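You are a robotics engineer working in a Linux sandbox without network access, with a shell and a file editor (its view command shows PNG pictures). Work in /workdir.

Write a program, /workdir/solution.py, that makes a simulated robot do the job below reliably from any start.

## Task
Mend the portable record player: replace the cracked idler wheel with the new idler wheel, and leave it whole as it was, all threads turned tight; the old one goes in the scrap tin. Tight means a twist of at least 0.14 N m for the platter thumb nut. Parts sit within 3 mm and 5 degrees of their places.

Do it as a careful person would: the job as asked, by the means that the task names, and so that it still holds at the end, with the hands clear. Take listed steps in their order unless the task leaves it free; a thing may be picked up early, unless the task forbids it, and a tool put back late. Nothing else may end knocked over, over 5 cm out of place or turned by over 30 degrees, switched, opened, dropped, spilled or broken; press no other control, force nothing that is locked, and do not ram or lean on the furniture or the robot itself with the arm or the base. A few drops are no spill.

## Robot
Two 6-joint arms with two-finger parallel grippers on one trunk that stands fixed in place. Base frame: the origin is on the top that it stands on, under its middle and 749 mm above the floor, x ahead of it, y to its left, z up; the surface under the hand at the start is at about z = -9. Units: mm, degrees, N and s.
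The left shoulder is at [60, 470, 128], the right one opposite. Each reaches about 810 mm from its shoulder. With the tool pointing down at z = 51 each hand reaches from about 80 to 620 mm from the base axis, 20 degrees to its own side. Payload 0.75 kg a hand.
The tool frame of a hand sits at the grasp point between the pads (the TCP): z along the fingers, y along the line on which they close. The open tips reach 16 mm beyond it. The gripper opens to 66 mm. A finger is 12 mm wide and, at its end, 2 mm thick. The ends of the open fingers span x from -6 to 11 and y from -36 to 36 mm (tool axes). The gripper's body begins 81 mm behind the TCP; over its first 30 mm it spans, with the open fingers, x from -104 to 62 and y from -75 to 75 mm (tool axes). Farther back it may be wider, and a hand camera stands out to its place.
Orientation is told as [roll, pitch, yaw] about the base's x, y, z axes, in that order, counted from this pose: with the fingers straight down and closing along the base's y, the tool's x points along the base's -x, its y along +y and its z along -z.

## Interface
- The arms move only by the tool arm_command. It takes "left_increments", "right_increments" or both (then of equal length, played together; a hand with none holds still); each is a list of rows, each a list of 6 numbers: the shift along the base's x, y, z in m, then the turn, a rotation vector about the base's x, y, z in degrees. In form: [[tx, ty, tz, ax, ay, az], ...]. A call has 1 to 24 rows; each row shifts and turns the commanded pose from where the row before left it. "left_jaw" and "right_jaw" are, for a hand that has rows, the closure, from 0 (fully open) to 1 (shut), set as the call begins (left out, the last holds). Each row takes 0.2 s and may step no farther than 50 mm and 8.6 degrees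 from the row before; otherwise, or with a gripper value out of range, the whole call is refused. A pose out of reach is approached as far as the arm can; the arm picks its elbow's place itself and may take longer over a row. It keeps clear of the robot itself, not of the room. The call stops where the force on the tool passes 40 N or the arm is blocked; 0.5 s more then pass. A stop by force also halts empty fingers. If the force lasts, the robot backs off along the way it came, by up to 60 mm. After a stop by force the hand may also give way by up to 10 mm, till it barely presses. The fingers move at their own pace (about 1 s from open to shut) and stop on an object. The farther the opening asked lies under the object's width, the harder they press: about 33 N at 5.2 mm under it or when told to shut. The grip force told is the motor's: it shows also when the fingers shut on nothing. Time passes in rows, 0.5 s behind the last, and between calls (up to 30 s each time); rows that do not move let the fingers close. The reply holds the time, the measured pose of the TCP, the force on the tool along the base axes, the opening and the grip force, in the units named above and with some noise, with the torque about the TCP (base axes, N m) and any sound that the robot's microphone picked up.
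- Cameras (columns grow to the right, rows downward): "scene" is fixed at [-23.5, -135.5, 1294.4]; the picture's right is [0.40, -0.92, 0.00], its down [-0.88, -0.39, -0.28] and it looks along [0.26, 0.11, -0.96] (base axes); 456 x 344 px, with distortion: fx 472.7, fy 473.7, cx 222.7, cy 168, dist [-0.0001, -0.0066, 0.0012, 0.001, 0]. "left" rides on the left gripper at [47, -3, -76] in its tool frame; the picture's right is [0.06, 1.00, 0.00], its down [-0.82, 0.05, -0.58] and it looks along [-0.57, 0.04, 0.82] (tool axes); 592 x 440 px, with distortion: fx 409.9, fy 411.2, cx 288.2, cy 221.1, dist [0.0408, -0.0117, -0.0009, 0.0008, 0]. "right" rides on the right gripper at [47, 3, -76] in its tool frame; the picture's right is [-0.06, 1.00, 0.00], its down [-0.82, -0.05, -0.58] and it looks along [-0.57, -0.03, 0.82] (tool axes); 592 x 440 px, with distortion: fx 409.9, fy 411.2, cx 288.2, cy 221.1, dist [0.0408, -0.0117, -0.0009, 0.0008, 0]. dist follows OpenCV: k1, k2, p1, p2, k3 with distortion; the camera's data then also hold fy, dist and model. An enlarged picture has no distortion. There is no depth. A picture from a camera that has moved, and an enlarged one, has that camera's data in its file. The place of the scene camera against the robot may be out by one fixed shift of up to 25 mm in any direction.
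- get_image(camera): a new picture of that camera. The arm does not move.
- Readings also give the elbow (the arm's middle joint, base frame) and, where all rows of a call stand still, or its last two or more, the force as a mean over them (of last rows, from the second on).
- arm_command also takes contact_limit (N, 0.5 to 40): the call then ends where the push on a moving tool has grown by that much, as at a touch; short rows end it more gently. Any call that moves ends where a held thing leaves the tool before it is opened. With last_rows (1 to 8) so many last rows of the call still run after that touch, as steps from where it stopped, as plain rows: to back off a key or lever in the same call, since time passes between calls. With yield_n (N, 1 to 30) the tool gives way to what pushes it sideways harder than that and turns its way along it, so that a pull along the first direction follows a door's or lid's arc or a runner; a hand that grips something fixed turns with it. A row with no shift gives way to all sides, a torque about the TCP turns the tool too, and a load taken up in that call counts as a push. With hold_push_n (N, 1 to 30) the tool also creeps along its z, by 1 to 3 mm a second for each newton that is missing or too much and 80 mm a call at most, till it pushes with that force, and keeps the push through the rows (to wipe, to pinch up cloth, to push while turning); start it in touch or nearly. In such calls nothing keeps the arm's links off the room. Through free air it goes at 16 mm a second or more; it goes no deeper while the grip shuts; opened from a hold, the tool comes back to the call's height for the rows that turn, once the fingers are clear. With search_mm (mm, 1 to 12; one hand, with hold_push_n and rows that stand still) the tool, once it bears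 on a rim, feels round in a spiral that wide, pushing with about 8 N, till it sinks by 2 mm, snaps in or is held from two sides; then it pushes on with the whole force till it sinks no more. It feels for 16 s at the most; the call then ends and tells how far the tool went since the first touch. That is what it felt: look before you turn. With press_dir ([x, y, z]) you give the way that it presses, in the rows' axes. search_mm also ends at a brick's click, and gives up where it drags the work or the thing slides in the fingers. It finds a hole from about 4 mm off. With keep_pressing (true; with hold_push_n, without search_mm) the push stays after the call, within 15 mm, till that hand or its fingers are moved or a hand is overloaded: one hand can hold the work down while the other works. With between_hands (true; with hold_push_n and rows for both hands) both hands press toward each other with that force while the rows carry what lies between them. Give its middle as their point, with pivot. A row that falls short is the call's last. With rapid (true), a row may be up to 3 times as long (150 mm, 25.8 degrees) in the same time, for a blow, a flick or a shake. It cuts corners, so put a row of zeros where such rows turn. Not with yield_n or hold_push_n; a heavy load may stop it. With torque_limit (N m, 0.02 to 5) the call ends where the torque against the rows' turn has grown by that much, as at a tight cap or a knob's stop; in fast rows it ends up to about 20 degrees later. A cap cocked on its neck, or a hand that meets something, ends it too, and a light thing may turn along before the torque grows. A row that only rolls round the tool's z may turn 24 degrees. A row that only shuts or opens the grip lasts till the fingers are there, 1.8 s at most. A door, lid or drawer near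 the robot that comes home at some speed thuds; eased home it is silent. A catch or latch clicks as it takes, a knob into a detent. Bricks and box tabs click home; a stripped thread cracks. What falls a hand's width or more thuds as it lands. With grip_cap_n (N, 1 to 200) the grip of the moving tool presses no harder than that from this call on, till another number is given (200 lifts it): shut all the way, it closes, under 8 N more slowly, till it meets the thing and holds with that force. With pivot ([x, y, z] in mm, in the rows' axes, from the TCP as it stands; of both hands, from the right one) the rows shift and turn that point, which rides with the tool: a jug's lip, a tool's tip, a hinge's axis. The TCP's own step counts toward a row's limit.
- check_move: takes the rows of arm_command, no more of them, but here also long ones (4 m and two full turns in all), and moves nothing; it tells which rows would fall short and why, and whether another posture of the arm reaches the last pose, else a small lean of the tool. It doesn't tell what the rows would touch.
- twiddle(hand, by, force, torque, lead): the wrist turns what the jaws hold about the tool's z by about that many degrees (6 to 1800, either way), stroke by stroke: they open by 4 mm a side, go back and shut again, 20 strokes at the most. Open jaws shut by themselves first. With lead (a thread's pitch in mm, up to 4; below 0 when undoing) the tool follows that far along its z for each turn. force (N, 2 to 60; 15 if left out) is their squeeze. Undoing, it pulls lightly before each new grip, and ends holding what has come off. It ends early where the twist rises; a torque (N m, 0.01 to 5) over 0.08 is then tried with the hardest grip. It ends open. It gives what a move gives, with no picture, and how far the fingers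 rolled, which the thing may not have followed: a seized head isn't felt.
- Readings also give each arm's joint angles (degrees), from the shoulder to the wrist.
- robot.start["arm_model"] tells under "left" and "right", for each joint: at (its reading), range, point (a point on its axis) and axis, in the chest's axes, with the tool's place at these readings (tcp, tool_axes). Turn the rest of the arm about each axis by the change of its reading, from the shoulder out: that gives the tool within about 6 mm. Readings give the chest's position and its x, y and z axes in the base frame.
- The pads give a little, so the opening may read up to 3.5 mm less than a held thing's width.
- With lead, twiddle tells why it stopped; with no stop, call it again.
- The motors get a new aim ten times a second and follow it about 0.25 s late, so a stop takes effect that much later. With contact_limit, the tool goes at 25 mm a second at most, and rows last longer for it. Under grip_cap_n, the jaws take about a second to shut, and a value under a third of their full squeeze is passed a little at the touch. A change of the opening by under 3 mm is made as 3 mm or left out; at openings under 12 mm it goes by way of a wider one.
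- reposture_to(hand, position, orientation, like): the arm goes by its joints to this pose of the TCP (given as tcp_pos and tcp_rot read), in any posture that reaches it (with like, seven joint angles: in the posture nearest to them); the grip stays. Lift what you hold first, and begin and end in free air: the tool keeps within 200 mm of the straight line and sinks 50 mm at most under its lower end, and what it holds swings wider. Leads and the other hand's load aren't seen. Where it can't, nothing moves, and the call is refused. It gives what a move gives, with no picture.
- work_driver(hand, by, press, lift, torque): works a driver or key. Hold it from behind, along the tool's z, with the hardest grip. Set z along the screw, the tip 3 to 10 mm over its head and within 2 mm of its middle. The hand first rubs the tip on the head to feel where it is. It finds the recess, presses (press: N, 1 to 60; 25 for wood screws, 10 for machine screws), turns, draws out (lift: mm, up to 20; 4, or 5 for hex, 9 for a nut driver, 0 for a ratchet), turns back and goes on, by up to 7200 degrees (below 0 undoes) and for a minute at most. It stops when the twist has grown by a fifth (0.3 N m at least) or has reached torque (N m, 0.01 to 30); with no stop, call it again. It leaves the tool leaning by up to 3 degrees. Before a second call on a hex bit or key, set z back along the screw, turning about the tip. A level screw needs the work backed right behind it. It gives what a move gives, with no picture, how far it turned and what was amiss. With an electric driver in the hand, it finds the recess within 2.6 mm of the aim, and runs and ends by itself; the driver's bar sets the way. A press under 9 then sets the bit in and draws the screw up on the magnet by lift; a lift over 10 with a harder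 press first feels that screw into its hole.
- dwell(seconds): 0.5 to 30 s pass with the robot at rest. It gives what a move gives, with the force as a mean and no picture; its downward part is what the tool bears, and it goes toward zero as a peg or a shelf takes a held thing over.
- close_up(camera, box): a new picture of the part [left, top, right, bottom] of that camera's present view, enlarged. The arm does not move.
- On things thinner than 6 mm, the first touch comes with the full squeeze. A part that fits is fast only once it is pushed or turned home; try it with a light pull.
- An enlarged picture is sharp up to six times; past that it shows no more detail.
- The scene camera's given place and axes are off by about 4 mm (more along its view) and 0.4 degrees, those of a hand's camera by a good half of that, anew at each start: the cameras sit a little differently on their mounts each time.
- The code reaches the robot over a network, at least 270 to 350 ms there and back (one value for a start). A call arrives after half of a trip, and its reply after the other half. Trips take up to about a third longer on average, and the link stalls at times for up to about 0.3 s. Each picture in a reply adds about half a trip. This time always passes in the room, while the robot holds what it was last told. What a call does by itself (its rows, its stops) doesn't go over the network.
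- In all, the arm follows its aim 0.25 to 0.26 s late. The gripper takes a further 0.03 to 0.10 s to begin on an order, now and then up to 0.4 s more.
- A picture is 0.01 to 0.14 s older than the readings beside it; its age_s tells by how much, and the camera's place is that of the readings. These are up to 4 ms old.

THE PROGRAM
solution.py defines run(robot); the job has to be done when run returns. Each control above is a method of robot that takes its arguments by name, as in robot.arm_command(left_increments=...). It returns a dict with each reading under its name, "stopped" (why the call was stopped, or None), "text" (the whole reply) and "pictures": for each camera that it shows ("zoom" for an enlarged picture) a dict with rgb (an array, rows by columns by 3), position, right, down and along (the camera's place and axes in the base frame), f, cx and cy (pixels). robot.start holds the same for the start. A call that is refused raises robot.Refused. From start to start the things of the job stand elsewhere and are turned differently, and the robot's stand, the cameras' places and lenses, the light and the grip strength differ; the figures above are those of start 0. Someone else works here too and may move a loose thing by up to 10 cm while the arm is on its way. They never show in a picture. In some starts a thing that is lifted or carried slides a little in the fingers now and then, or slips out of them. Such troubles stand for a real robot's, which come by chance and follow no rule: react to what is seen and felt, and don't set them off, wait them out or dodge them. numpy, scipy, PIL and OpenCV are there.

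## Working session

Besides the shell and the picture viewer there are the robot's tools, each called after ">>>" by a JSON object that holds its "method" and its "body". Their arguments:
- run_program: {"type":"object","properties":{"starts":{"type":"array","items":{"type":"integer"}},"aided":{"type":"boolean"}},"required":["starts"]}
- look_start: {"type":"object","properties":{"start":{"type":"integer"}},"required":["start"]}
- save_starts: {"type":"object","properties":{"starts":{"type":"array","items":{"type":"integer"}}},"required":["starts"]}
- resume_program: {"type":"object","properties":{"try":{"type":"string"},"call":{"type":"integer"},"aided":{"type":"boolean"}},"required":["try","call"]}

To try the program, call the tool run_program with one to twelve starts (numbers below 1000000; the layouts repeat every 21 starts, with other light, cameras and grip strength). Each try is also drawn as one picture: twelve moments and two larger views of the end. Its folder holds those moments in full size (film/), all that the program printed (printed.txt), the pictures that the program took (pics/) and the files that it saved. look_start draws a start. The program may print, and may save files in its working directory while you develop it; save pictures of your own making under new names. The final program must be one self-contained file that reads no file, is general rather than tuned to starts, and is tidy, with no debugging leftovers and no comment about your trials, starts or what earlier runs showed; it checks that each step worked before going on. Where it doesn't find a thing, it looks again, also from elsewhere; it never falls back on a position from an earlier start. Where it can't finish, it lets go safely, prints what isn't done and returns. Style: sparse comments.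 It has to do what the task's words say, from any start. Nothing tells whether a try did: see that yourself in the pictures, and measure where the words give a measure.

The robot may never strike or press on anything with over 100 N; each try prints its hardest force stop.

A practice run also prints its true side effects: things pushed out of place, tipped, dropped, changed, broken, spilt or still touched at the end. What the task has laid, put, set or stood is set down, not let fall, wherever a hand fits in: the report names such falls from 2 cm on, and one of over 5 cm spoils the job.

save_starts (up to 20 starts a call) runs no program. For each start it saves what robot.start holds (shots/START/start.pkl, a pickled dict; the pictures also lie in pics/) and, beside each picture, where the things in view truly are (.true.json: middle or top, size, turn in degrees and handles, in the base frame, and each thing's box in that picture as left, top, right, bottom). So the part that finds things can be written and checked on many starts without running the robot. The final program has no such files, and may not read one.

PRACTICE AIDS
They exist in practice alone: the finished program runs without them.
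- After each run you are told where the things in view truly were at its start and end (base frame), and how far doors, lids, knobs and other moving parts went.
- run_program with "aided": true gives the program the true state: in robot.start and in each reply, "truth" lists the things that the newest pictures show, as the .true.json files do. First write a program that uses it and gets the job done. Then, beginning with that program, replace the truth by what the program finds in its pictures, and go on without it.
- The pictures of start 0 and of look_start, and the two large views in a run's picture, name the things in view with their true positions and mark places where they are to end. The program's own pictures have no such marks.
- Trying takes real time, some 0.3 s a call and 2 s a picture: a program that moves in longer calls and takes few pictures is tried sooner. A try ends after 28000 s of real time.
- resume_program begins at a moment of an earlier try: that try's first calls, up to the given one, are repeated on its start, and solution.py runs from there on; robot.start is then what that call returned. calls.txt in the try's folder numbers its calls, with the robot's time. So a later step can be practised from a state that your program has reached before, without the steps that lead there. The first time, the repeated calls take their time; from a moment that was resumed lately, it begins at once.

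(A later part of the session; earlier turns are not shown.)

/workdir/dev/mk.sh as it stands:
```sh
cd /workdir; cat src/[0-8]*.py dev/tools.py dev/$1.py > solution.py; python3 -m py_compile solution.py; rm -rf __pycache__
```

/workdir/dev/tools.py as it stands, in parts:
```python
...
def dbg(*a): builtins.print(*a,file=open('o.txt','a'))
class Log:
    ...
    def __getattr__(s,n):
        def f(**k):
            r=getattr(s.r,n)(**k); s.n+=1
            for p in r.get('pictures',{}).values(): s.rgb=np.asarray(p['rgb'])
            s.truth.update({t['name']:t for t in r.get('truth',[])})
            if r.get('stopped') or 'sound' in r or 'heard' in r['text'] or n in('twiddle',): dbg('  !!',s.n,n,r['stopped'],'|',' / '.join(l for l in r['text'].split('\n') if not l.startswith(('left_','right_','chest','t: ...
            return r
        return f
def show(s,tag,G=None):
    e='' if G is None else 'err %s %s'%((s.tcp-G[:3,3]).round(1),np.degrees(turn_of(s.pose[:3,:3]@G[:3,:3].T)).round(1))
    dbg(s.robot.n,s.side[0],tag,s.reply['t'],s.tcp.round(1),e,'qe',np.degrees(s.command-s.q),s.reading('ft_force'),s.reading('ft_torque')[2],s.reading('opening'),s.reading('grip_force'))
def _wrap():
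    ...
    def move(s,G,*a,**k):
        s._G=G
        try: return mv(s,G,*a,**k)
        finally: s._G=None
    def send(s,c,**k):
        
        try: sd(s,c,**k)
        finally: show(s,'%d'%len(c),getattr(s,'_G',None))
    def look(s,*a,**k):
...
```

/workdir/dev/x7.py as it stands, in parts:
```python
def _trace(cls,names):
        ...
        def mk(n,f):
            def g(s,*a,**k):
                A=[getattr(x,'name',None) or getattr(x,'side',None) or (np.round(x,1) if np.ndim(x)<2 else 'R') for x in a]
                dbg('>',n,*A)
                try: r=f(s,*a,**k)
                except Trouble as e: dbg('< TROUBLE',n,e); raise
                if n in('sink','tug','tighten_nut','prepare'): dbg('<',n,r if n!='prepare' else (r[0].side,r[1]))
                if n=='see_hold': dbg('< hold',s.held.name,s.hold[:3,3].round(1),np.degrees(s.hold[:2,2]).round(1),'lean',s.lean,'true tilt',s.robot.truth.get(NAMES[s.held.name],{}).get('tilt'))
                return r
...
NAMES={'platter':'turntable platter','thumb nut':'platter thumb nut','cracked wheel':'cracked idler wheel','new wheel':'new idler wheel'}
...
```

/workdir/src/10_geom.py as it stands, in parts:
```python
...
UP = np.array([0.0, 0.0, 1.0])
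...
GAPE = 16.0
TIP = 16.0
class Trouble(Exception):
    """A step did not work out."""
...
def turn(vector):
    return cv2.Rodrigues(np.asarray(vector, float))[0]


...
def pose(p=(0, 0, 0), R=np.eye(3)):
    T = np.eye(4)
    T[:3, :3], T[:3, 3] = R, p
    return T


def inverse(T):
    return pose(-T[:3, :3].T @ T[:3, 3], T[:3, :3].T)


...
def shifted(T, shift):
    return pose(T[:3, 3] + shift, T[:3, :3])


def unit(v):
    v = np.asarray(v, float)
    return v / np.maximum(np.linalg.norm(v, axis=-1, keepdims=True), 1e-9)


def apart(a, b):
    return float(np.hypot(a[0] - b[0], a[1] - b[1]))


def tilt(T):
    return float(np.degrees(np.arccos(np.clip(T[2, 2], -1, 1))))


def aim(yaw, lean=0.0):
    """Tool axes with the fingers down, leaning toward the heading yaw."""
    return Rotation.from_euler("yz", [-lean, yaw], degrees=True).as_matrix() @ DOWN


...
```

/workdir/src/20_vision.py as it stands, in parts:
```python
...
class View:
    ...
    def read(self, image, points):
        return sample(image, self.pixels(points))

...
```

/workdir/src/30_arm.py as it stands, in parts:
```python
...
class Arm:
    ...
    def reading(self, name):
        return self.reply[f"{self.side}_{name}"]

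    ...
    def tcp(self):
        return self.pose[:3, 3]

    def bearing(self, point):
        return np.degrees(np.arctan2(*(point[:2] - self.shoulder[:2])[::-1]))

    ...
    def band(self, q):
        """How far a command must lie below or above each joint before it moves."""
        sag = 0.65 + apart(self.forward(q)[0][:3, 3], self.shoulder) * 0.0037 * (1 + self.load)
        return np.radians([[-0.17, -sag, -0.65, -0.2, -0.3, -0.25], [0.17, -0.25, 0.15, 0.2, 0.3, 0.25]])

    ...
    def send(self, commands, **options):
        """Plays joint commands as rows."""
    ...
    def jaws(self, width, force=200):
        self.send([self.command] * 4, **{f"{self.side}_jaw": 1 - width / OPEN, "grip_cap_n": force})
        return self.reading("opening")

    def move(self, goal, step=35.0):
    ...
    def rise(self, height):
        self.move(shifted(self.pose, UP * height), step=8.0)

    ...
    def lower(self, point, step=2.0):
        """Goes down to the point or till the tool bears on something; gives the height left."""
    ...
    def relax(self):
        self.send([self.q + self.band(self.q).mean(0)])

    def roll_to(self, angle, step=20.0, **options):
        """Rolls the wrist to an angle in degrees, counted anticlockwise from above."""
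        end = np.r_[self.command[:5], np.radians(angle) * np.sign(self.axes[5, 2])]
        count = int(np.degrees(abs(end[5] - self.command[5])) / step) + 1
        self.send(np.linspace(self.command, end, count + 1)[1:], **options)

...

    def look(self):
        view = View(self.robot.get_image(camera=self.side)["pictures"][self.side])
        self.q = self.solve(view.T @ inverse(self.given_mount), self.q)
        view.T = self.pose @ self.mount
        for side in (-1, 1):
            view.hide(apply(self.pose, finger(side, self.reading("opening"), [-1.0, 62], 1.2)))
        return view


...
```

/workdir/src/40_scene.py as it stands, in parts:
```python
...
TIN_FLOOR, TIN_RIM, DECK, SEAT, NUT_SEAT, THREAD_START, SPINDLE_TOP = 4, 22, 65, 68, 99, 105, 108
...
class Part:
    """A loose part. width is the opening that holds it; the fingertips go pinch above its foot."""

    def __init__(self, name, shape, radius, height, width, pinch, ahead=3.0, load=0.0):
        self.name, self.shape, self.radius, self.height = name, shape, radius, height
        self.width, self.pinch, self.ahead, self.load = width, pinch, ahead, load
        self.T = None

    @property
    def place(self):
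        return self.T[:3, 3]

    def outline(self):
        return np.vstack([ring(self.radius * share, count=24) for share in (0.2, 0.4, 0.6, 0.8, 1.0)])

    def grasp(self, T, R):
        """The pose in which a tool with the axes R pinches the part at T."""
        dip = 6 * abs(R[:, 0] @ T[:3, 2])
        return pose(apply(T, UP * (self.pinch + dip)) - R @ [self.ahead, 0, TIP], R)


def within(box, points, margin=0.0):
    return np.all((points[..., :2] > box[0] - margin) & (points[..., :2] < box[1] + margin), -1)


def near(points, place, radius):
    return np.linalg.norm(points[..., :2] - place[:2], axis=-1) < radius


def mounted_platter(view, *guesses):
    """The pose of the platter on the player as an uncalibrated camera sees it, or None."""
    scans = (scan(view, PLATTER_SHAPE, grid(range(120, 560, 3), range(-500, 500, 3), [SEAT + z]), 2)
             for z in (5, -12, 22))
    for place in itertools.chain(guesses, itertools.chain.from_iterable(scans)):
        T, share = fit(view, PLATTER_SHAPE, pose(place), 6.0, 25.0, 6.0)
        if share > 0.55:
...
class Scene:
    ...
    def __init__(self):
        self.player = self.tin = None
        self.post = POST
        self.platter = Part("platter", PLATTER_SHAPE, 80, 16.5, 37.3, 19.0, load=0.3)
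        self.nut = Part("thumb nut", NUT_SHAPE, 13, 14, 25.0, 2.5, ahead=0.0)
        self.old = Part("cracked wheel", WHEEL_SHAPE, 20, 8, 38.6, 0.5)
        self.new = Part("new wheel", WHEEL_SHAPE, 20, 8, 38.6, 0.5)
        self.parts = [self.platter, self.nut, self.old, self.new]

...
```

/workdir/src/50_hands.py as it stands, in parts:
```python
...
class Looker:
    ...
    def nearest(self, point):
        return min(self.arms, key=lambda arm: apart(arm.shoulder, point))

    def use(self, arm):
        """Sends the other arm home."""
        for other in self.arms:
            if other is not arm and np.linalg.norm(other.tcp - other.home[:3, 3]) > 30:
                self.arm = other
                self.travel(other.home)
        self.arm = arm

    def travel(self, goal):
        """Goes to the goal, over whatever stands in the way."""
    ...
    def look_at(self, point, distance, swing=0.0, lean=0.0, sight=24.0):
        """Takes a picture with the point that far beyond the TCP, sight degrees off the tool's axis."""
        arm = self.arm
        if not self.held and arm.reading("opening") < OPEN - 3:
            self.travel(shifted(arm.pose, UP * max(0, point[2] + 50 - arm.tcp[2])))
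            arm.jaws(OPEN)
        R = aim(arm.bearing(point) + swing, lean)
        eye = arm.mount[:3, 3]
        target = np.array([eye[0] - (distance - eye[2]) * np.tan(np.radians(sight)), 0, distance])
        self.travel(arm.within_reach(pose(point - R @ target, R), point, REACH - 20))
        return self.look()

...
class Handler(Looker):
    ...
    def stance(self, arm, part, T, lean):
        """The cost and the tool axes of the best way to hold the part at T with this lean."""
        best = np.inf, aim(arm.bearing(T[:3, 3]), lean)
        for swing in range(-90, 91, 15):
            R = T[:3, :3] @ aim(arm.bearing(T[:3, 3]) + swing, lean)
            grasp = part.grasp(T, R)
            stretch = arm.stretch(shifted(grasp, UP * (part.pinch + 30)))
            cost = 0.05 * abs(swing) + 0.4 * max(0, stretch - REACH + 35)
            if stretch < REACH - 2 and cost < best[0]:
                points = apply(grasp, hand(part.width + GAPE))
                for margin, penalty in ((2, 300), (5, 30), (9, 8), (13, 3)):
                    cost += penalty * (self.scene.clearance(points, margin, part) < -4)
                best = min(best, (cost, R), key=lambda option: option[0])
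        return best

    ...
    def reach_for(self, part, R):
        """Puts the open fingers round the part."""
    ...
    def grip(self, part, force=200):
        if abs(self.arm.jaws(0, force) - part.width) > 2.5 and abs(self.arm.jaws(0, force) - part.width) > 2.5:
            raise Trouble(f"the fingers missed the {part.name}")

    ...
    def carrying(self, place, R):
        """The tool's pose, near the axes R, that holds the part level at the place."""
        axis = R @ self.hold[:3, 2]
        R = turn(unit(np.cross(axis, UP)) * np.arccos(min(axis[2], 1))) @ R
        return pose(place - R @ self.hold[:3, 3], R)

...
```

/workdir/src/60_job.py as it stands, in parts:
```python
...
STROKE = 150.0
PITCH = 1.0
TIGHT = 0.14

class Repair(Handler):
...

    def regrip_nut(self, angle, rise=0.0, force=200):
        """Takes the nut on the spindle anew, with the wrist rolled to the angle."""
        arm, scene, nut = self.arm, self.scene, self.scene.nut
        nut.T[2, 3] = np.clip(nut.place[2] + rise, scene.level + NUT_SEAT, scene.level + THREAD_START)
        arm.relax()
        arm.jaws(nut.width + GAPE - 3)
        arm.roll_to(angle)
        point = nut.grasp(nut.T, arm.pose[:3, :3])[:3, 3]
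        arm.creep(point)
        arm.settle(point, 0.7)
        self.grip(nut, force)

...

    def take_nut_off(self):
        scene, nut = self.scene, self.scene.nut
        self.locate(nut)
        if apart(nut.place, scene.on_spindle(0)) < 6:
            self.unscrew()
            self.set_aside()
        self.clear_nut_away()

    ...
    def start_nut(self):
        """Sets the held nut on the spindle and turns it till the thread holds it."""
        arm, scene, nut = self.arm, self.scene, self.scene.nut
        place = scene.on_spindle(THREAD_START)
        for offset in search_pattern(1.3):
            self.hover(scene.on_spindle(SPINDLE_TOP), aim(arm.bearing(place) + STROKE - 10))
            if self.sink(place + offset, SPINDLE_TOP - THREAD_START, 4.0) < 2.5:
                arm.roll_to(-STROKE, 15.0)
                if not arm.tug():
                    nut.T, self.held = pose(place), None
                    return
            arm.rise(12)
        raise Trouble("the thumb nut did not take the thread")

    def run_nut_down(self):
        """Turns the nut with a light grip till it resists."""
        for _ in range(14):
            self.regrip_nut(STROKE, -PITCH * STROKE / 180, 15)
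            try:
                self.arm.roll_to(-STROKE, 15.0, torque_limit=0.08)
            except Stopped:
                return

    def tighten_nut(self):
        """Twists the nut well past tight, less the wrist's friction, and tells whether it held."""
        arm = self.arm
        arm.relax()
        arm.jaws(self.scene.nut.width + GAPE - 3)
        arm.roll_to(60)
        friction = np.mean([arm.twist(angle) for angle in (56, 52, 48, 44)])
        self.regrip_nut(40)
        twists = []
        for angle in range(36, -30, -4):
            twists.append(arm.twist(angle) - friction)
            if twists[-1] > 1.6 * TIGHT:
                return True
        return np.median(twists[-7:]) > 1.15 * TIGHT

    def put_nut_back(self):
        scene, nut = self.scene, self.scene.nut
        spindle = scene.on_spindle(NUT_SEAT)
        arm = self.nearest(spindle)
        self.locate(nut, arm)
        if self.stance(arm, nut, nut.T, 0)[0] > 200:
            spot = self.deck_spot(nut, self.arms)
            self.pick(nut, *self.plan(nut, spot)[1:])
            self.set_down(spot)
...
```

```bash
cd /workdir && python3 - <<'E'
def sub(p,*pairs):
    s=open(p).read()
    for a,b in pairs:
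        assert s.count(a)==1,(p,a,s.count(a)); s=s.replace(a,b)
    open(p,'w').write(s)
def between(p,a,b,new):
    s=open(p).read(); i=s.index(a); j=s.index(b,i); open(p,'w').write(s[:i]+new+s[j:])
open('dev/ed.py','w').write('''def sub(p,*pairs):
    p='/workdir/'+p; s=open(p).read()
    for a,b in pairs:
        assert s.count(a)==1,(p,a,s.count(a)); s=s.replace(a,b)
    open(p,'w').write(s)
def between(p,a,b,new):
    p='/workdir/'+p; s=open(p).read(); i=s.index(a); j=s.index(b,i); open(p,'w').write(s[:i]+new+s[j:])
G,V,A,S,H,J='src/10_geom.py src/20_vision.py src/30_arm.py src/40_scene.py src/50_hands.py src/60_job.py'.split()
''')
exec(open('dev/ed.py').read())
sub(G,('def aim(','''def tipping(axis):
    """The least turn that brings the vertical onto the axis."""
    return turn(unit(np.cross(UP, axis)) * np.arccos(np.clip(axis[2], -1, 1)))


def aim('''))
sub(S,("16.5, 37.3, 19.0","16.5, 37.0, 19.0"),("13, 14, 25.0, 2.5,","13, 14, 24.5, 4.0,"))
sub(H,("R = T[:3, :3] @ aim(","R = tipping(T[:3, 2]) @ aim("),
('''        axis = R @ self.hold[:3, 2]
        R = turn(unit(np.cross(axis, UP)) * np.arccos(min(axis[2], 1))) @ R
''','''        R = tipping(R @ self.hold[:3, 2]).T @ R
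'''),
("            self.travel(shifted(arm.pose, UP * max(0, point[2] + 50 - arm.tcp[2])))\n",""),
("if abs(self.arm.jaws(0, force) - part.width) > 2.5 and abs(self.arm.jaws(0, force) - part.width) > 2.5:","if all(abs(self.arm.jaws(0, force) - part.width) > 2.8 for _ in range(2)):"))
between(J,"    def regrip_nut(","    def take_nut_off",'''    def regrip_nut(self, angle, force=200):
        """Takes the nut on the spindle anew, with the wrist rolled to the angle."""
        arm, nut = self.arm, self.scene.nut
        if arm.reading("opening") < nut.width + GAPE / 2:
            arm.relax()
            arm.jaws(nut.width + GAPE - 3)
        arm.roll_to(angle)
        point = np.r_[nut.place[:2], self.scene.level + NUT_SEAT + 5.5 + TIP]
        for _ in range(3):
            if apart(arm.tcp, point) > 1.6 or abs(arm.tcp[2] - point[2]) > 2.2:
                arm.move(pose(point + UP * 10, tipping(-arm.pose[:3, 2]).T @ arm.pose[:3, :3]), step=8.0)
                arm.lower(point + UP * 0.5, 3.0)
        self.grip(nut, force)

    def unscrew(self):
        nut = self.scene.nut
        self.use(self.nearest(nut.place))
        arm = self.arm
        self.reach_for(nut, aim(arm.bearing(nut.place)))
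        for stroke in range(16):
            self.regrip_nut(-STROKE)
            arm.roll_to(STROKE, 15.0)
            hold = inverse(arm.pose) @ pose(np.r_[arm.tcp[:2], self.scene.level + THREAD_START])
            if arm.tug(0.5 + 0.06 * stroke):
                self.held, self.hold, self.lean = nut, hold, 0.0
                return arm.rise(14)
        raise Trouble("the thumb nut did not come off")

''')
between(J,"    def run_nut_down(","    def put_nut_back",'''    def run_nut_down(self):
        """Turns the nut with a light grip till it resists."""
        for _ in range(14):
            self.regrip_nut(STROKE, 13)
            try:
                self.arm.roll_to(-STROKE, 13.0, torque_limit=0.08)
            except Stopped:
                return
        raise Trouble("the thumb nut turns without end")

    def tighten_nut(self):
        """Twists the nut well past tight, less the wrist's friction, and tells whether it held."""
        arm = self.arm
        arm.jaws(self.scene.nut.width + GAPE - 3)
        arm.roll_to(40)
        friction = np.mean([arm.twist(angle) for angle in (38, 36, 34, 32)])
        self.regrip_nut(30)
        angle, twists = arm.roll, [0.0]
        while angle > -30:
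            angle -= 1.0 if twists[-1] > TIGHT / 2 else 2.0
            twists.append(arm.twist(angle) - friction)
            if twists[-1] > 1.7 * TIGHT or min(twists[-12:]) > 1.15 * TIGHT:
                return True
        return False

''')
sub(J,("PITCH = 1.0\n",""),("if not arm.tug():","if not arm.tug(0.9):"))
between(A,"    def roll_to(","    def look(",'''    @property
    def roll(self):
        """The wrist's commanded roll in degrees, counted anticlockwise from above."""
        return np.degrees(self.command[5]) * np.sign(self.axes[5, 2])

    def rolled(self, angle):
        return np.r_[self.command[:5], np.radians(angle) * np.sign(self.axes[5, 2])]

    def roll_to(self, angle, step=20.0, **options):
        count = int(abs(angle - self.roll) / step) + 1
        self.send(np.linspace(self.command, self.rolled(angle), count + 1)[1:], **options)

    def twist(self, angle):
        """Rolls to the angle and gives the torque that resists a clockwise turn there."""
        self.send([self.rolled(angle)] * 5)
        return self.reading("ft_torque")[2]

    def tug(self, degrees):
        """Pulls up lightly with the shoulder and tells whether the hand came up."""
        self.relax()
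        height = self.tcp[2]
        command = self.command.copy()
        command[1] = self.q[1] + self.band(self.q)[0, 1] - np.radians(degrees)
        self.send([command] * 2)
        return self.tcp[2] - height > 1.8

''')
sub('dev/tools.py',("        finally: show(s,","        finally:\n            pickle.dump((s.robot.n,s.side,s.q,s.command,s.reading('ft_force'),s.load,s.reading('grip_force'),len(c)),open('q.pkl','ab'))\n            show(s,"),
("            if r.get('stopped') or 'sound' in r or 'heard' in r['text'] or n in('twiddle',): dbg('  !!',s.n,n,r['stopped'],'|',' / '.join(l for l in r['text'].split('\\n') if not l.startswith(('left_','right_','chest','t:')))[:400])",
"            x=' / '.join(l for l in r['text'].split('\\n') if not l.startswith(('left_','right_','chest','t:','left joints','right joints')))[:400]\n            key=''.join(c for c in x if c.isalpha())\n            if r.get('stopped') or key not in s.said or 'sound' in x: s.said.add(key); dbg('  !!',s.n,x)"),
("s.n=0;","s.n=0; s.said=set();"))
sub('dev/x7.py',("dbg('< TROUBLE',n,e); raise","dbg('< TROUBLE',n,e); raise"),
("dbg('>',n,*A)","dbg('>',n,*A)\n                if n=='recover': s.arm.look()"),
("                if n=='see_hold'","                if n=='locate': t=s.robot.truth.get(NAMES[a[0].name],{}); dbg('  located',a[0].name,(a[0].place-UP*s.scene.level).round(1),'tilt %.1f'%tilt(a[0].T),'true',t.get('centre'),t.get('tilt'))\n                if n=='see_hold'"))
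E
cat > dev/sum.sh <<'E'
#!/bin/sh
# usage: sum.sh RUNGLOB  : troubles, stops and bad sinks
for d in /workdir/runs/$1; do echo "## $(basename $d)"; awk '/^=====/{h=$0;next} /^< TROUBLE|^  !!.*(stopped|sound|left the)|^Traceback|Error/{if($0!~/torque grew/){if(h)print h;h="";print}} /^< sink/{if($3>2.5||$3<-2.5){if(h)print h;h="";printf "< sink %.1f\n",$3}}' $d/o.txt | cut -c1-170 | uniq -c | cut -c6-; done
E
sh dev/mk.sh x7
```

```text
(no output)
```

>>> {"method": "run_program", "body": {"starts": [1,2,3,4,6,7,8,10,11,16,18,19], "aided": true}}

```text
start 1: the program ran to its end; ended at 625 s after 369 calls; force stops 2, the hardest at 40 N; side effects: none; picture: runs/021_start1/film.png
truly, at the start (base frame, mm): portable record player middle [355.0, -26.0, 62.0], turned -102.0 degrees; new idler wheel middle [328.0, -267.0, 20.0], turned -87.0 degrees; turntable platter middle [370.0, 7.0, 91.0], turned -102.0 degrees; platter thumb nut middle [370.0, 7.0, 114.0], turned -102.0 degrees; phono scrap top [466.0, -297.0, 12.0], turned -86.0 degrees; record player project board middle [371.0, -23.0, 10.0], turned -86.0 degrees; scrap tin middle [466.0, -297.0, 19.0], turned -86.0 degrees; record player leaflet middle [645.0, -17.0, 132.0], turned -86.0 degrees
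truly, at the end (base frame, mm): portable record player middle [354.0, -25.0, 62.0], turned -101.0 degrees; new idler wheel middle [328.0, -266.0, 20.0], turned -87.0 degrees; turntable platter middle [403.0, 207.0, 24.0], turned -150.0 degrees; platter thumb nut middle [296.0, 99.0, 80.0], turned -168.0 degrees; scrap tin middle [466.0, -296.0, 19.0], turned -86.0 degrees
Trouble: the left hand was stopped: stopped in row 2 (left hand): the force on the tool passed its limit at 40 N (the readings are from after the stop); the commanded pose is now the measured one.
Trouble: the left hand was stopped: stopped in row 2 (left hand): the force on the tool passed its limit at 40 N (the readings are from after the stop); the commanded pose is now the measured one.
Trouble: the left hand was stopped: stopped in row 8 (left hand): the arm was blocked (upper arm on something outside); the commanded pose is now the measured one.
Trouble: the cracked wheel is no longer where it was.
Trouble: the cracked wheel is no longer where it was.
FAILED put the cracked wheel in the scrap tin

start 2: the program ran to its end; ended at 660 s after 392 calls; force stops 0; side effects: none; picture: runs/021_start2/film.png
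truly, at the start (base frame, mm): portable record player middle [361.0, 131.0, 55.0], turned -101.0 degrees; new idler wheel middle [306.0, -227.0, 13.0], turned -90.0 degrees; turntable platter middle [376.0, 164.0, 84.0], turned -101.0 degrees; platter thumb nut middle [376.0, 164.0, 107.0], turned -101.0 degrees; record player project board middle [362.0, 14.0, 3.0], turned -89.0 degrees; scrap tin middle [442.0, -265.0, 12.0], turned -89.0 degrees; record player leaflet middle [653.0, 20.0, 125.0], turned -88.0 degrees
truly, at the end (base frame, mm): portable record player middle [361.0, 132.0, 55.0], turned -101.0 degrees; new idler wheel middle [306.0, -227.0, 13.0], turned -90.0 degrees; turntable platter middle [408.0, 365.0, 16.0], turned -75.0 degrees; platter thumb nut middle [301.0, 254.0, 73.0], turned -29.0 degrees; cracked idler wheel middle [452.0, -265.0, 9.0], turned 143.0 degrees; phono scrap top [442.0, -265.0, 5.0], turned -89.0 degrees; scrap tin middle [442.0, -265.0, 12.0], turned -89.0 degrees
Trouble: the left hand was stopped: stopped in row 8 (left hand): the arm was blocked (upper arm on something outside); the commanded pose is now the measured one.
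Trouble: the left hand was stopped: stopped in row 8 (left hand): the arm was blocked (upper arm on something outside); the commanded pose is now the measured one.
Trouble: the left hand was stopped: stopped in row 8 (left hand): the arm was blocked (upper arm on something outside); the commanded pose is now the measured one.
FAILED put the cracked wheel in the scrap tin

start 3: the program ran to its end; ended at 585 s after 334 calls; force stops 0; side effects: none; picture: runs/021_start3/film.png
truly, at the start (base frame, mm): portable record player middle [350.0, 43.0, 62.0], turned -93.0 degrees; new idler wheel middle [296.0, -293.0, 20.0], turned -90.0 degrees; turntable platter middle [361.0, 77.0, 91.0], turned -93.0 degrees; platter thumb nut middle [361.0, 77.0, 114.0], turned -93.0 degrees; phono scrap top [432.0, -329.0, 12.0], turned -88.0 degrees; record player project board middle [349.0, -52.0, 10.0], turned -88.0 degrees; scrap tin middle [432.0, -329.0, 19.0], turned -88.0 degrees; record player leaflet middle [634.0, 32.0, 132.0], turned -87.0 degrees
truly, at the end (base frame, mm): portable record player middle [350.0, 43.0, 62.0], turned -93.0 degrees; new idler wheel middle [296.0, -293.0, 20.0], turned -90.0 degrees; turntable platter middle [373.0, 290.0, 24.0], turned -71.0 degrees; platter thumb nut middle [274.0, 156.0, 80.0], turned -11.0 degrees; cracked idler wheel middle [435.0, -325.0, 16.0], turned -139.0 degrees; phono scrap top [432.0, -329.0, 12.0], turned -88.0 degrees; scrap tin middle [432.0, -329.0, 19.0], turned -88.0 degrees; record player project board middle [349.0, -51.0, 10.0], turned -88.0 degrees
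Trouble: the left hand was stopped: stopped in row 8 (left hand): the arm was blocked (upper arm on something outside); the commanded pose is now the measured one.
Trouble: the left hand was stopped: stopped in row 8 (left hand): the arm was blocked (upper arm on something outside); the commanded pose is now the measured one.
Trouble: the left hand was stopped: stopped in row 10 (left hand): the arm was blocked (upper arm on something outside); the commanded pose is now the measured one.
FAILED put the cracked wheel in the scrap tin

start 4: the program ran to its end; ended at 1030 s after 652 calls; force stops 0; side effects: none; picture: runs/021_start4/film.png
truly, at the start (base frame, mm): portable record player middle [342.0, 110.0, 57.0], turned -74.0 degrees; new idler wheel middle [289.0, -181.0, 15.0], turned -89.0 degrees; turntable platter middle [340.0, 145.0, 86.0], turned -74.0 degrees; platter thumb nut middle [340.0, 145.0, 108.0], turned -74.0 degrees; phono scrap top [425.0, -217.0, 7.0], turned -88.0 degrees; record player project board middle [342.0, 61.0, 5.0], turned -88.0 degrees; scrap tin middle [425.0, -217.0, 14.0], turned -88.0 degrees; record player leaflet middle [636.0, 20.0, 126.0], turned -90.0 degrees
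truly, at the end (base frame, mm): portable record player middle [342.0, 110.0, 57.0], turned -74.0 degrees; turntable platter middle [339.0, 146.0, 86.0], turned -84.0 degrees; platter thumb nut middle [340.0, 145.0, 108.0], turned -96.0 degrees; cracked idler wheel middle [428.0, -215.0, 11.0], turned -108.0 degrees; phono scrap top [425.0, -217.0, 7.0], turned -88.0 degrees; scrap tin middle [425.0, -217.0, 14.0], turned -88.0 degrees; record player project board middle [341.0, 61.0, 5.0], turned -88.0 degrees
Trouble: the new wheel does not sit on its post.
Trouble: the new wheel does not sit on its post.
Trouble: the thumb nut is no longer where it was.
Trouble: the thumb nut is no longer where it was.
DONE

start 6: the program ran to its end; ended at 875 s after 534 calls; force stops 0; side effects: none; picture: runs/021_start6/film.png
truly, at the start (base frame, mm): portable record player middle [364.0, 41.0, 61.0], turned -87.0 degrees; new idler wheel middle [332.0, -235.0, 19.0], turned -87.0 degrees; turntable platter middle [370.0, 76.0, 90.0], turned -87.0 degrees; platter thumb nut middle [370.0, 76.0, 113.0], turned -87.0 degrees; phono scrap top [441.0, -219.0, 11.0], turned 104.0 degrees; record player project board middle [376.0, 8.0, 9.0], turned -86.0 degrees; scrap tin middle [441.0, -219.0, 18.0], turned 104.0 degrees; record player leaflet middle [651.0, 31.0, 131.0], turned -86.0 degrees
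truly, at the end (base frame, mm): portable record player middle [364.0, 41.0, 61.0], turned -87.0 degrees; turntable platter middle [370.0, 77.0, 90.0], turned -87.0 degrees; platter thumb nut middle [370.0, 77.0, 113.0], turned 139.0 degrees; cracked idler wheel middle [444.0, -216.0, 15.0], turned -105.0 degrees; phono scrap top [441.0, -219.0, 11.0], turned 104.0 degrees; scrap tin middle [441.0, -219.0, 18.0], turned 104.0 degrees
Trouble: the left hand was stopped: stopped in row 8 (left hand): the arm was blocked (upper arm on something outside); the commanded pose is now the measured one.
Trouble: the new wheel does not sit on its post.
DONE

start 7: the program ran to its end; ended at 628 s after 370 calls; force stops 0; side effects: none; picture: runs/021_start7/film.png
truly, at the start (base frame, mm): portable record player middle [314.0, 133.0, 56.0], turned -86.0 degrees; new idler wheel middle [284.0, -248.0, 14.0], turned -91.0 degrees; turntable platter middle [320.0, 169.0, 85.0], turned -86.0 degrees; platter thumb nut middle [320.0, 169.0, 108.0], turned -86.0 degrees; record player project board middle [342.0, -7.0, 4.0], turned -89.0 degrees; scrap tin middle [420.0, -286.0, 13.0], turned -89.0 degrees; record player leaflet middle [612.0, -4.0, 126.0], turned -89.0 degrees
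truly, at the end (base frame, mm): portable record player middle [314.0, 133.0, 56.0], turned -86.0 degrees; new idler wheel middle [284.0, -248.0, 14.0], turned -91.0 degrees; turntable platter middle [307.0, 371.0, 17.0], turned -59.0 degrees; platter thumb nut middle [224.0, 236.0, 74.0], turned -11.0 degrees; scrap tin middle [420.0, -286.0, 13.0], turned -89.0 degrees
Trouble: the left hand was stopped: stopped in row 8 (left hand): the arm was blocked (upper arm on something outside); the commanded pose is now the measured one.
Trouble: the left hand was stopped: stopped in row 8 (left hand): the arm was blocked (upper arm on something outside); the commanded pose is now the measured one.
Trouble: the left hand was stopped: stopped in row 8 (left hand): the arm was blocked (upper arm on something outside); the commanded pose is now the measured one.
FAILED put the cracked wheel in the scrap tin

start 8: the program ran to its end; ended at 609 s after 341 calls; force stops 0; side effects: none; picture: runs/021_start8/film.png
truly, at the start (base frame, mm): portable record player middle [354.0, -10.0, 61.0], turned -112.0 degrees; new idler wheel middle [291.0, -245.0, 19.0], turned -94.0 degrees; turntable platter middle [374.0, 20.0, 90.0], turned -112.0 degrees; platter thumb nut middle [374.0, 20.0, 112.0], turned -112.0 degrees; phono scrap top [283.0, -340.0, 11.0], turned -91.0 degrees; scrap tin middle [283.0, -340.0, 18.0], turned -91.0 degrees; record player project board middle [362.0, -8.0, 9.0], turned -93.0 degrees; record player leaflet middle [642.0, -51.0, 130.0], turned -94.0 degrees
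truly, at the end (base frame, mm): portable record player middle [354.0, -9.0, 61.0], turned -112.0 degrees; new idler wheel middle [291.0, -245.0, 19.0], turned -94.0 degrees; turntable platter middle [432.0, 216.0, 22.0], turned -94.0 degrees; platter thumb nut middle [317.0, 122.0, 79.0], turned -31.0 degrees; cracked idler wheel middle [287.0, -341.0, 15.0], turned -144.0 degrees; phono scrap top [284.0, -342.0, 11.0], turned -91.0 degrees; scrap tin middle [284.0, -342.0, 18.0], turned -91.0 degrees
Trouble: the scrap tin was not found.
Trouble: the scrap tin was not found.
Trouble: the scrap tin was not found.
FAILED put the cracked wheel in the scrap tin

start 10: the program ran to its end; ended at 702 s after 451 calls; force stops 11, the hardest at 40 N; side effects: phono nut is still touched; picture: runs/021_start10/film.png
truly, at the start (base frame, mm): portable record player middle [356.0, -40.0, 61.0], turned -81.0 degrees; new idler wheel middle [314.0, -231.0, 19.0], turned -89.0 degrees; turntable platter middle [358.0, -4.0, 90.0], turned -81.0 degrees; platter thumb nut middle [358.0, -4.0, 113.0], turned -81.0 degrees; phono scrap top [451.0, -266.0, 11.0], turned -88.0 degrees; record player project board middle [365.0, 11.0, 9.0], turned -88.0 degrees; scrap tin middle [451.0, -266.0, 18.0], turned -88.0 degrees; record player leaflet middle [641.0, 43.0, 131.0], turned -88.0 degrees
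truly, at the end (base frame, mm): portable record player middle [347.0, -49.0, 61.0], turned -77.0 degrees; turntable platter middle [348.0, -13.0, 90.0], turned -77.0 degrees; platter thumb nut middle [347.0, -13.0, 118.0], turned -100.0 degrees; cracked idler wheel middle [457.0, -261.0, 15.0], turned -86.0 degrees; phono scrap top [451.0, -267.0, 11.0], turned -88.0 degrees; record player project board middle [365.0, 11.0, 9.0], turned -88.0 degrees; record player leaflet middle [641.0, 43.0, 131.0], turned -88.0 degrees; scrap tin middle [451.0, -267.0, 18.0], turned -88.0 degrees
Trouble: the right hand was stopped: stopped in row 2 (right hand): the force on the tool passed its limit at 40 N (the readings are from after the stop); the commanded pose is now the measured one.
Trouble: the right hand was stopped: stopped in row 5 (right hand): the force on the tool passed its limit at 40 N (the readings are from after the stop); the commanded pose is now the measured one.
Trouble: the right hand was stopped: stopped in row 5 (right hand): the force on the tool passed its limit at 40 N (the readings are from after the stop); the commanded pose is now the measured one.
Trouble: the right hand was stopped: stopped in row 2 (right hand): the force on the tool passed its limit at 40 N (the readings are from after the stop); the commanded pose is now the measured one.
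FAILED screw the thumb nut on tight
Trouble: the right hand was stopped: stopped in row 2 (right hand): the force on the tool passed its limit at 40 N (the readings are from after the stop); the commanded pose is now the measured one.
Trouble: the right hand was stopped: stopped in row 2 (right hand): the force on the tool passed its limit at 40 N (the readings are from after the stop); the commanded pose is now the measured one.
Trouble: the right hand was stopped: stopped in row 1 (right hand): the force on the tool passed its limit at 40 N (the readings are from after the stop); the commanded pose is now the measured one.
Trouble: the right hand was stopped: stopped in row 5 (right hand): the force on the tool passed its limit at 40 N (the readings are from after the stop); the commanded pose is now the measured one.
Trouble: the right hand was stopped: stopped in row 5 (right hand): the force on the tool passed its limit at 40 N (the readings are from after the stop); the commanded pose is now the measured one.
Trouble: the right hand was stopped: stopped in row 5 (right hand): the force on the tool passed its limit at 40 N (the readings are from after the stop); the commanded pose is now the measured one.
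Trouble: the right hand was stopped: stopped in row 4 (right hand): the force on the tool passed its limit at 40 N (the readings are from after the stop); the commanded pose is now the measured one.

start 11: the program ran to its end; ended at 84 s after 47 calls; force stops 0; side effects: none; picture: runs/021_start11/film.png
truly, at the start (base frame, mm): portable record player middle [338.0, 71.0, 55.0], turned -66.0 degrees; new idler wheel middle [311.0, -300.0, 13.0], turned -85.0 degrees; turntable platter middle [331.0, 106.0, 84.0], turned -66.0 degrees; platter thumb nut middle [331.0, 106.0, 107.0], turned -66.0 degrees; phono scrap top [281.0, -196.0, 5.0], turned 34.0 degrees; scrap tin middle [281.0, -196.0, 12.0], turned 34.0 degrees; record player project board middle [345.0, -55.0, 3.0], turned -84.0 degrees; record player leaflet middle [620.0, 38.0, 124.0], turned -85.0 degrees
truly, at the end (base frame, mm): portable record player middle [338.0, 71.0, 55.0], turned -66.0 degrees; new idler wheel middle [311.0, -300.0, 13.0], turned -85.0 degrees; turntable platter middle [331.0, 106.0, 84.0], turned -66.0 degrees; platter thumb nut middle [331.0, 106.0, 107.0], turned -66.0 degrees; phono scrap top [281.0, -196.0, 5.0], turned 34.0 degrees; scrap tin middle [281.0, -196.0, 12.0], turned 34.0 degrees; record player project board middle [345.0, -55.0, 3.0], turned -84.0 degrees
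Trouble: the left hand was stopped: stopped in row 7 (left hand): the arm was blocked (upper arm on something outside); the commanded pose is now the measured one.
Trouble: the left hand was stopped: stopped in row 7 (left hand): the arm was blocked (upper arm on something outside); the commanded pose is now the measured one.
Trouble: the left hand was stopped: stopped in row 7 (left hand): the arm was blocked (upper arm on something outside); the commanded pose is now the measured one.
FAILED find room for the platter

start 16: the program ran to its end; ended at 614 s after 342 calls; force stops 0; side effects: none; picture: runs/021_start16/film.png
truly, at the start (base frame, mm): portable record player middle [324.0, 41.0, 59.0], turned -96.0 degrees; new idler wheel middle [244.0, -170.0, 17.0], turned -96.0 degrees; turntable platter middle [335.0, 75.0, 88.0], turned -96.0 degrees; platter thumb nut middle [335.0, 75.0, 111.0], turned -96.0 degrees; phono scrap top [145.0, -178.0, 9.0], turned 99.0 degrees; record player project board middle [322.0, 65.0, 7.0], turned -94.0 degrees; scrap tin middle [145.0, -178.0, 16.0], turned 99.0 degrees; record player leaflet middle [607.0, 6.0, 129.0], turned -93.0 degrees
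truly, at the end (base frame, mm): portable record player middle [324.0, 41.0, 59.0], turned -96.0 degrees; new idler wheel middle [244.0, -170.0, 17.0], turned -96.0 degrees; turntable platter middle [355.0, 278.0, 20.0], turned -71.0 degrees; platter thumb nut middle [251.0, 157.0, 77.0], turned -17.0 degrees; cracked idler wheel middle [146.0, -172.0, 13.0], turned -120.0 degrees; phono scrap top [145.0, -179.0, 9.0], turned 99.0 degrees; scrap tin middle [145.0, -179.0, 16.0], turned 99.0 degrees; record player project board middle [322.0, 65.0, 7.0], turned -94.0 degrees
Trouble: the cracked wheel was not found.
Trouble: the cracked wheel was not found.
Trouble: the cracked wheel was not found.
FAILED put the cracked wheel in the scrap tin

start 18: the program ran to its end; ended at 654 s after 419 calls; force stops 0; side effects: none; picture: runs/021_start18/film.png
truly, at the start (base frame, mm): portable record player middle [371.0, 82.0, 63.0], turned -82.0 degrees; new idler wheel middle [315.0, -181.0, 21.0], turned -89.0 degrees; turntable platter middle [374.0, 118.0, 92.0], turned -82.0 degrees; platter thumb nut middle [374.0, 118.0, 115.0], turned -82.0 degrees; phono scrap top [397.0, -216.0, 13.0], turned -92.0 degrees; scrap tin middle [397.0, -216.0, 20.0], turned -92.0 degrees; record player project board middle [367.0, 61.0, 11.0], turned -88.0 degrees; record player leaflet middle [646.0, 4.0, 133.0], turned -88.0 degrees
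truly, at the end (base frame, mm): portable record player middle [371.0, 82.0, 63.0], turned -82.0 degrees; new idler wheel middle [315.0, -181.0, 21.0], turned -89.0 degrees; turntable platter middle [346.0, 329.0, 24.0], turned -60.0 degrees; platter thumb nut middle [274.0, 178.0, 81.0], turned -7.0 degrees; cracked idler wheel middle [401.0, -214.0, 17.0], turned -123.0 degrees; phono scrap top [397.0, -216.0, 13.0], turned -92.0 degrees; scrap tin middle [397.0, -216.0, 20.0], turned -92.0 degrees; record player project board middle [367.0, 61.0, 11.0], turned -88.0 degrees
Trouble: the left hand was stopped: stopped in row 10 (left hand): the arm was blocked (upper arm on something outside); the commanded pose is now the measured one.
Trouble: the scrap tin is no longer where it was.
Trouble: the left hand was stopped: stopped in row 10 (left hand): the arm was blocked (upper arm on something outside); the commanded pose is now the measured one.
FAILED put the cracked wheel in the scrap tin

start 19: the program ran to its end; ended at 475 s after 271 calls; force stops 0; side effects: none; picture: runs/021_start19/film.png
truly, at the start (base frame, mm): portable record player middle [361.0, -56.0, 54.0], turned -86.0 degrees; new idler wheel middle [284.0, -254.0, 12.0], turned -92.0 degrees; turntable platter middle [367.0, -21.0, 82.0], turned -86.0 degrees; platter thumb nut middle [367.0, -21.0, 105.0], turned -86.0 degrees; phono scrap top [419.0, -295.0, 4.0], turned -90.0 degrees; scrap tin middle [419.0, -295.0, 11.0], turned -90.0 degrees; record player project board middle [346.0, -14.0, 2.0], turned -90.0 degrees; record player leaflet middle [621.0, 15.0, 123.0], turned -90.0 degrees
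truly, at the end (base frame, mm): portable record player middle [361.0, -56.0, 54.0], turned -86.0 degrees; new idler wheel middle [284.0, -254.0, 12.0], turned -92.0 degrees; turntable platter middle [354.0, 182.0, 15.0], turned -77.0 degrees; platter thumb nut middle [280.0, -107.0, 72.0], turned 21.0 degrees; cracked idler wheel middle [426.0, -291.0, 8.0], turned -76.0 degrees; phono scrap top [419.0, -295.0, 4.0], turned -91.0 degrees; scrap tin middle [419.0, -295.0, 11.0], turned -91.0 degrees
Trouble: the left hand was stopped: row 1 steps farther than a row can; nothing moved.
Trouble: the cracked wheel is no longer where it was.
Trouble: the cracked wheel is no longer where it was.
FAILED put the cracked wheel in the scrap tin
```

```bash
cd /workdir; for s in 11 2 7 1; do echo "## $s"; grep -B3 -A1 '!!.*blocked' runs/021_start$s/o.txt | grep -v '^     fit' | head -4 | cut -c1-170; done; echo; for s in 1 10; do echo "## $s"; grep -B12 -A2 -m1 '!!.*40 N' runs/021_start$s/o.txt | cut -c1-170; done; echo '## 19'; grep -B7 -m1 'steps farther' runs/021_start19/o.txt | cut -c1-170; cat runs/021_start*/o.txt | grep '!!' | cut -d' ' -f5- | sed 's/[0-9.-]\+/N/g' | sort | uniq -c | cut -c1-200
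```

```text
## 11
===== find room for the platter
26 l 12 54.9 [202.  426.8 212.2] err [-0.7 -2.3  1.2] [-0.2 -0.3 -0.1] qe [-0.92 -0.93  0.25  0.04  0.31 -0.88] [6.6, -3.1, 4.8] 0.05 66.1 0.1
27 look left
  !! 28 the left upper arm leant on something, up to 72 N / hardest press of base, trunk or arm so far: 71 N / stops so far: 1 / stopped in row 7 (left hand): the arm was
## 2
  !! 303 the left upper arm leant on something, up to 44 N / hardest press of base, trunk or arm so far: 39 N / stops so far: 1 / stopped in row 8 (left hand): the arm wa
  !! 304 hardest press of base, trunk or arm so far: 39 N / stops so far: 1
--
  !! 344 the left upper arm leant on something, up to 45 N / hardest press of base, trunk or arm so far: 40 N / stops so far: 2 / stopped in row 8 (left hand): the arm wa
## 7
  !! 283 the left upper arm leant on something, up to 63 N / hardest press of base, trunk or arm so far: 62 N / stops so far: 1 / stopped in row 8 (left hand): the arm wa
  !! 284 hardest press of base, trunk or arm so far: 62 N / stops so far: 1
--
  !! 324 the left upper arm leant on something, up to 59 N / hardest press of base, trunk or arm so far: 62 N / stops so far: 2 / stopped in row 8 (left hand): the arm wa
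## 1
339 look left
340 l 10 581.8 [336.4 323.9 216.4] err [-1.6 -1.7  1.1] [ 0.1  0.2 -0.2] qe [-0.58 -0.25 -0.44  0.18 -0.11 -0.43] [-8.5, 5.6, -7.5] 0.02 66.1 0.0
341 look left
  !! 342 the left upper arm leant on something, up to 85 N / hardest press of base, trunk or arm so far: 84 N / stops so far: 3, the hardest at 40 N / stopped in row 8 (l

## 1
< tug False
93 l 1 175.6 [373.2  10.5 131.3]  qe [-0.02 -1.25 -0.7   0.03  0.35 -0.03] [12.3, -21.3, 9.3] 0.06 24.7 32.3
94 l 4 177.5 [372.5  11.2 128.8]  qe [-0.   -1.33 -1.03 -0.07  0.36  0.07] [11.7, -19.0, 5.6] 0.07 37.6 0.0
95 l 15 181.4 [372.9  10.4 132.8]  qe [-0.03 -1.29 -0.34 -0.02  0.04 -0.25] [-0.9, 2.8, -2.2] 0.0 37.6 0.0
96 l 1 182.6 [373.5  10.8 138.3] err [ 0.2  1.1 -1.2] [ 0.1 -0.  -0.1] qe [ 0.01  0.09 -1.52  0.08  0.74 -0.08] [-14.7, 23.7, -8.1] 0.01 37.6 0.0
97 l 1 183.6 [373.7  10.6 137.3]  qe [ 0.08 -0.32 -0.36  0.06 -0.23 -0.  ] [-9.8, 14.8, -2.5] 0.04 37.6 0.1
98 l 1 184.6 [374.3   9.2 134.2]  qe [ 0.12 -0.26 -0.49  0.04  0.21  0.1 ] [5.4, -7.2, 6.6] 0.04 37.6 0.0
99 l 1 185.7 [374.    9.8 127.3]  qe [ 0.15 -0.84 -0.15  0.09 -0.05  0.1 ] [6.7, -10.2, 6.7] 0.04 37.6 0.1
100 l 4 187.6 [373.5   9.4 126.9]  qe [ 0.12 -0.76 -0.37  0.    0.14  0.05] [5.9, -9.5, 4.4] -0.03 24.8 33.1
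101 l 20 192.5 [373.3   9.3 128. ]  qe [ 0.11 -0.59 -0.49 -0.06  0.23  0.5 ] [8.5, -12.3, 10.1] -0.06 24.8 33.1
> tug 0.7
102 l 1 193.6 [373.3   9.3 128. ]  qe [ 0.   -1.48 -0.25  0.    0.    0.  ] [-6.9, 11.4, -4.7] 0.01 24.8 33.4
  !! 103 stops so far: 1, the hardest at 40 N / stopped in row 2 (left hand): the force on the tool passed its limit at 40 N (the readings are from after the stop); the c
  !! 104 stops so far: 1, the hardest at 40 N
104 l 2 196.1 [373.    9.8 128.8]  qe [ 0.   -1.48 -0.25 -0.   -0.    0.  ] [5.1, -8.9, -0.4] 0.02 24.8 33.4
## 10
378 r 1 605.0 [352.2  -1.2 135.8]  qe [ 0.08 -2.29  0.12 -0.12 -0.05  0.11] [11.3, 19.5, 4.1] -0.02 24.6 32.5
379 r 1 606.1 [351.9  -1.3 132. ]  qe [ 0.13 -2.71  0.55 -0.18 -0.28  0.14] [14.5, 23.1, 7.2] -0.01 24.6 32.9
380 r 1 607.2 [350.8  -1.6 129.2]  qe [ 0.09 -2.59  0.18 -0.18 -0.03  0.18] [11.9, 18.4, 3.3] -0.03 24.6 32.8
381 r 1 608.5 [350.9  -1.7 129.2]  qe [ 0.04 -2.26 -0.05 -0.05  0.17 -0.06] [14.9, 24.2, 6.1] -0.11 24.2 32.9
382 r 1 609.6 [350.9  -1.7 129.2]  qe [ 0.06 -2.22  0.27 -0.13 -0.12 -0.16] [8.0, 13.6, 4.0] -0.18 24.2 33.0
383 r 1 610.7 [350.9  -1.7 129.1]  qe [ 0.03 -2.18  0.56 -0.06 -0.38 -0.19] [13.8, 22.8, 8.3] -0.18 24.2 33.1
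384 r 1 611.8 [350.9  -1.7 129.1]  qe [ 0.06 -2.14  0.87 -0.14 -0.66 -0.18] [12.1, 19.8, 8.7] -0.2 24.2 32.7
385 r 1 612.9 [350.9  -1.8 129.1]  qe [ 0.   -1.45 -0.31  0.    0.03 -0.1 ] [1.7, 2.3, 1.6] -0.2 24.2 33.0
< sink 0.7938132439216787
386 r 20 617.8 [351.   -0.8 128.5]  qe [-0.02 -2.05  0.66 -0.08 -0.56  1.14] [11.2, 17.5, 9.1] 0.03 23.4 32.7
> tug 0.9
387 r 1 618.9 [351.   -0.9 128.5]  qe [ 0.   -1.74  0.24  0.01 -0.45  0.2 ] [-15.4, -21.0, -14.2] -0.09 23.4 33.1
  !! 388 stops so far: 1, the hardest at 40 N / stopped in row 2 (right hand): the force on the tool passed its limit at 40 N (the readings are from after the stop); the 
  !! 389 stops so far: 1, the hardest at 40 N
389 r 2 621.6 [351.   -0.9 128.5]  qe [ 0.01 -1.67  0.09 -0.03 -0.29  0.01] [-14.6, -21.0, -12.5] 0.0 23.4 33.0
## 19
242 l 4 427.6 [338.9 422.8 199.2]  qe [-0.3  -1.29 -0.79  0.26  0.3  -0.42] [-2.4, 0.8, -1.7] 0.01 65.9 0.0
243 l 13 431.2 [360.3 179.9 251.7] err [-1.6  1.  -1.8] [-0.2  0.3  0. ] qe [ 0.29  0.12 -1.51 -0.13  0.69 -0.22] [-10.8, 9.2, -8.6] 0.06 65.9 0.1
244 look left
245 l 13 435.6 [ 350.5 -182.3  123.6] err [-2.4  1.1 -5.4] [ 0.6  0.2 -0.2] qe [ 0.03  0.03 -1.93  0.23  0.1   0.26] [-10.1, 20.4, -2.8] -0.01 65.9 0.1
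246 l 3 437.1 [ 351.8 -188.4  101.5] err [-1.2 -5.  26.5] [-2.2 -1.7 -0.7] qe [-0.45  1.39  0.78  0.37  0.13  0.89] [3.4, -11.7, 19.2] 0.27 65.9 0.1
247 look left
248 l 2 439.6 [ 351.9 -188.1  101.4] err [  0.2   0.6 -26.9] [ 0.1 -0.2 -0.2] qe [ 0.03 -1.65 -0.44 -0.01  0.    0.32] [4.0, -8.5, 1.0] -0.07 65.9 0.0
< TROUBLE locate_tin the left hand was stopped: row 1 steps farther than a row can; nothing moved
     12 
      6 hardest press of base, trunk or arm so far: N N / stops so far: N
      1 hardest press of base, trunk or arm so far: N N / stops so far: N / stopped in row N (left hand): the torque grew by the amount asked; the commanded pose is now the measured one
      1 hardest press of base, trunk or arm so far: N N / stops so far: N, the hardest at N N
      1 stopped in row N (left hand): the torque grew by the amount asked; the commanded pose is now the measured one
      2 stops so far: N, the hardest at N N
      2 stops so far: N, the hardest at N N / stopped in row N (left hand): the force on the tool passed its limit at N N (the readings are from after the stop); the commanded pose is now the measured
     11 stops so far: N, the hardest at N N / stopped in row N (right hand): the force on the tool passed its limit at N N (the readings are from after the stop); the commanded pose is now the measure
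     12 taken
      5 the left upper arm leant on something, up to N N / hardest press of base, trunk or arm so far: N N / stops so far: N
     15 the left upper arm leant on something, up to N N / hardest press of base, trunk or arm so far: N N / stops so far: N / stopped in row N (left hand): the arm was blocked (upper arm on something
      1 the left upper arm leant on something, up to N N / hardest press of base, trunk or arm so far: N N / stops so far: N, the hardest at N N
      1 the left upper arm leant on something, up to N N / hardest press of base, trunk or arm so far: N N / stops so far: N, the hardest at N N / stopped in row N (left hand): the arm was blocked (up
```

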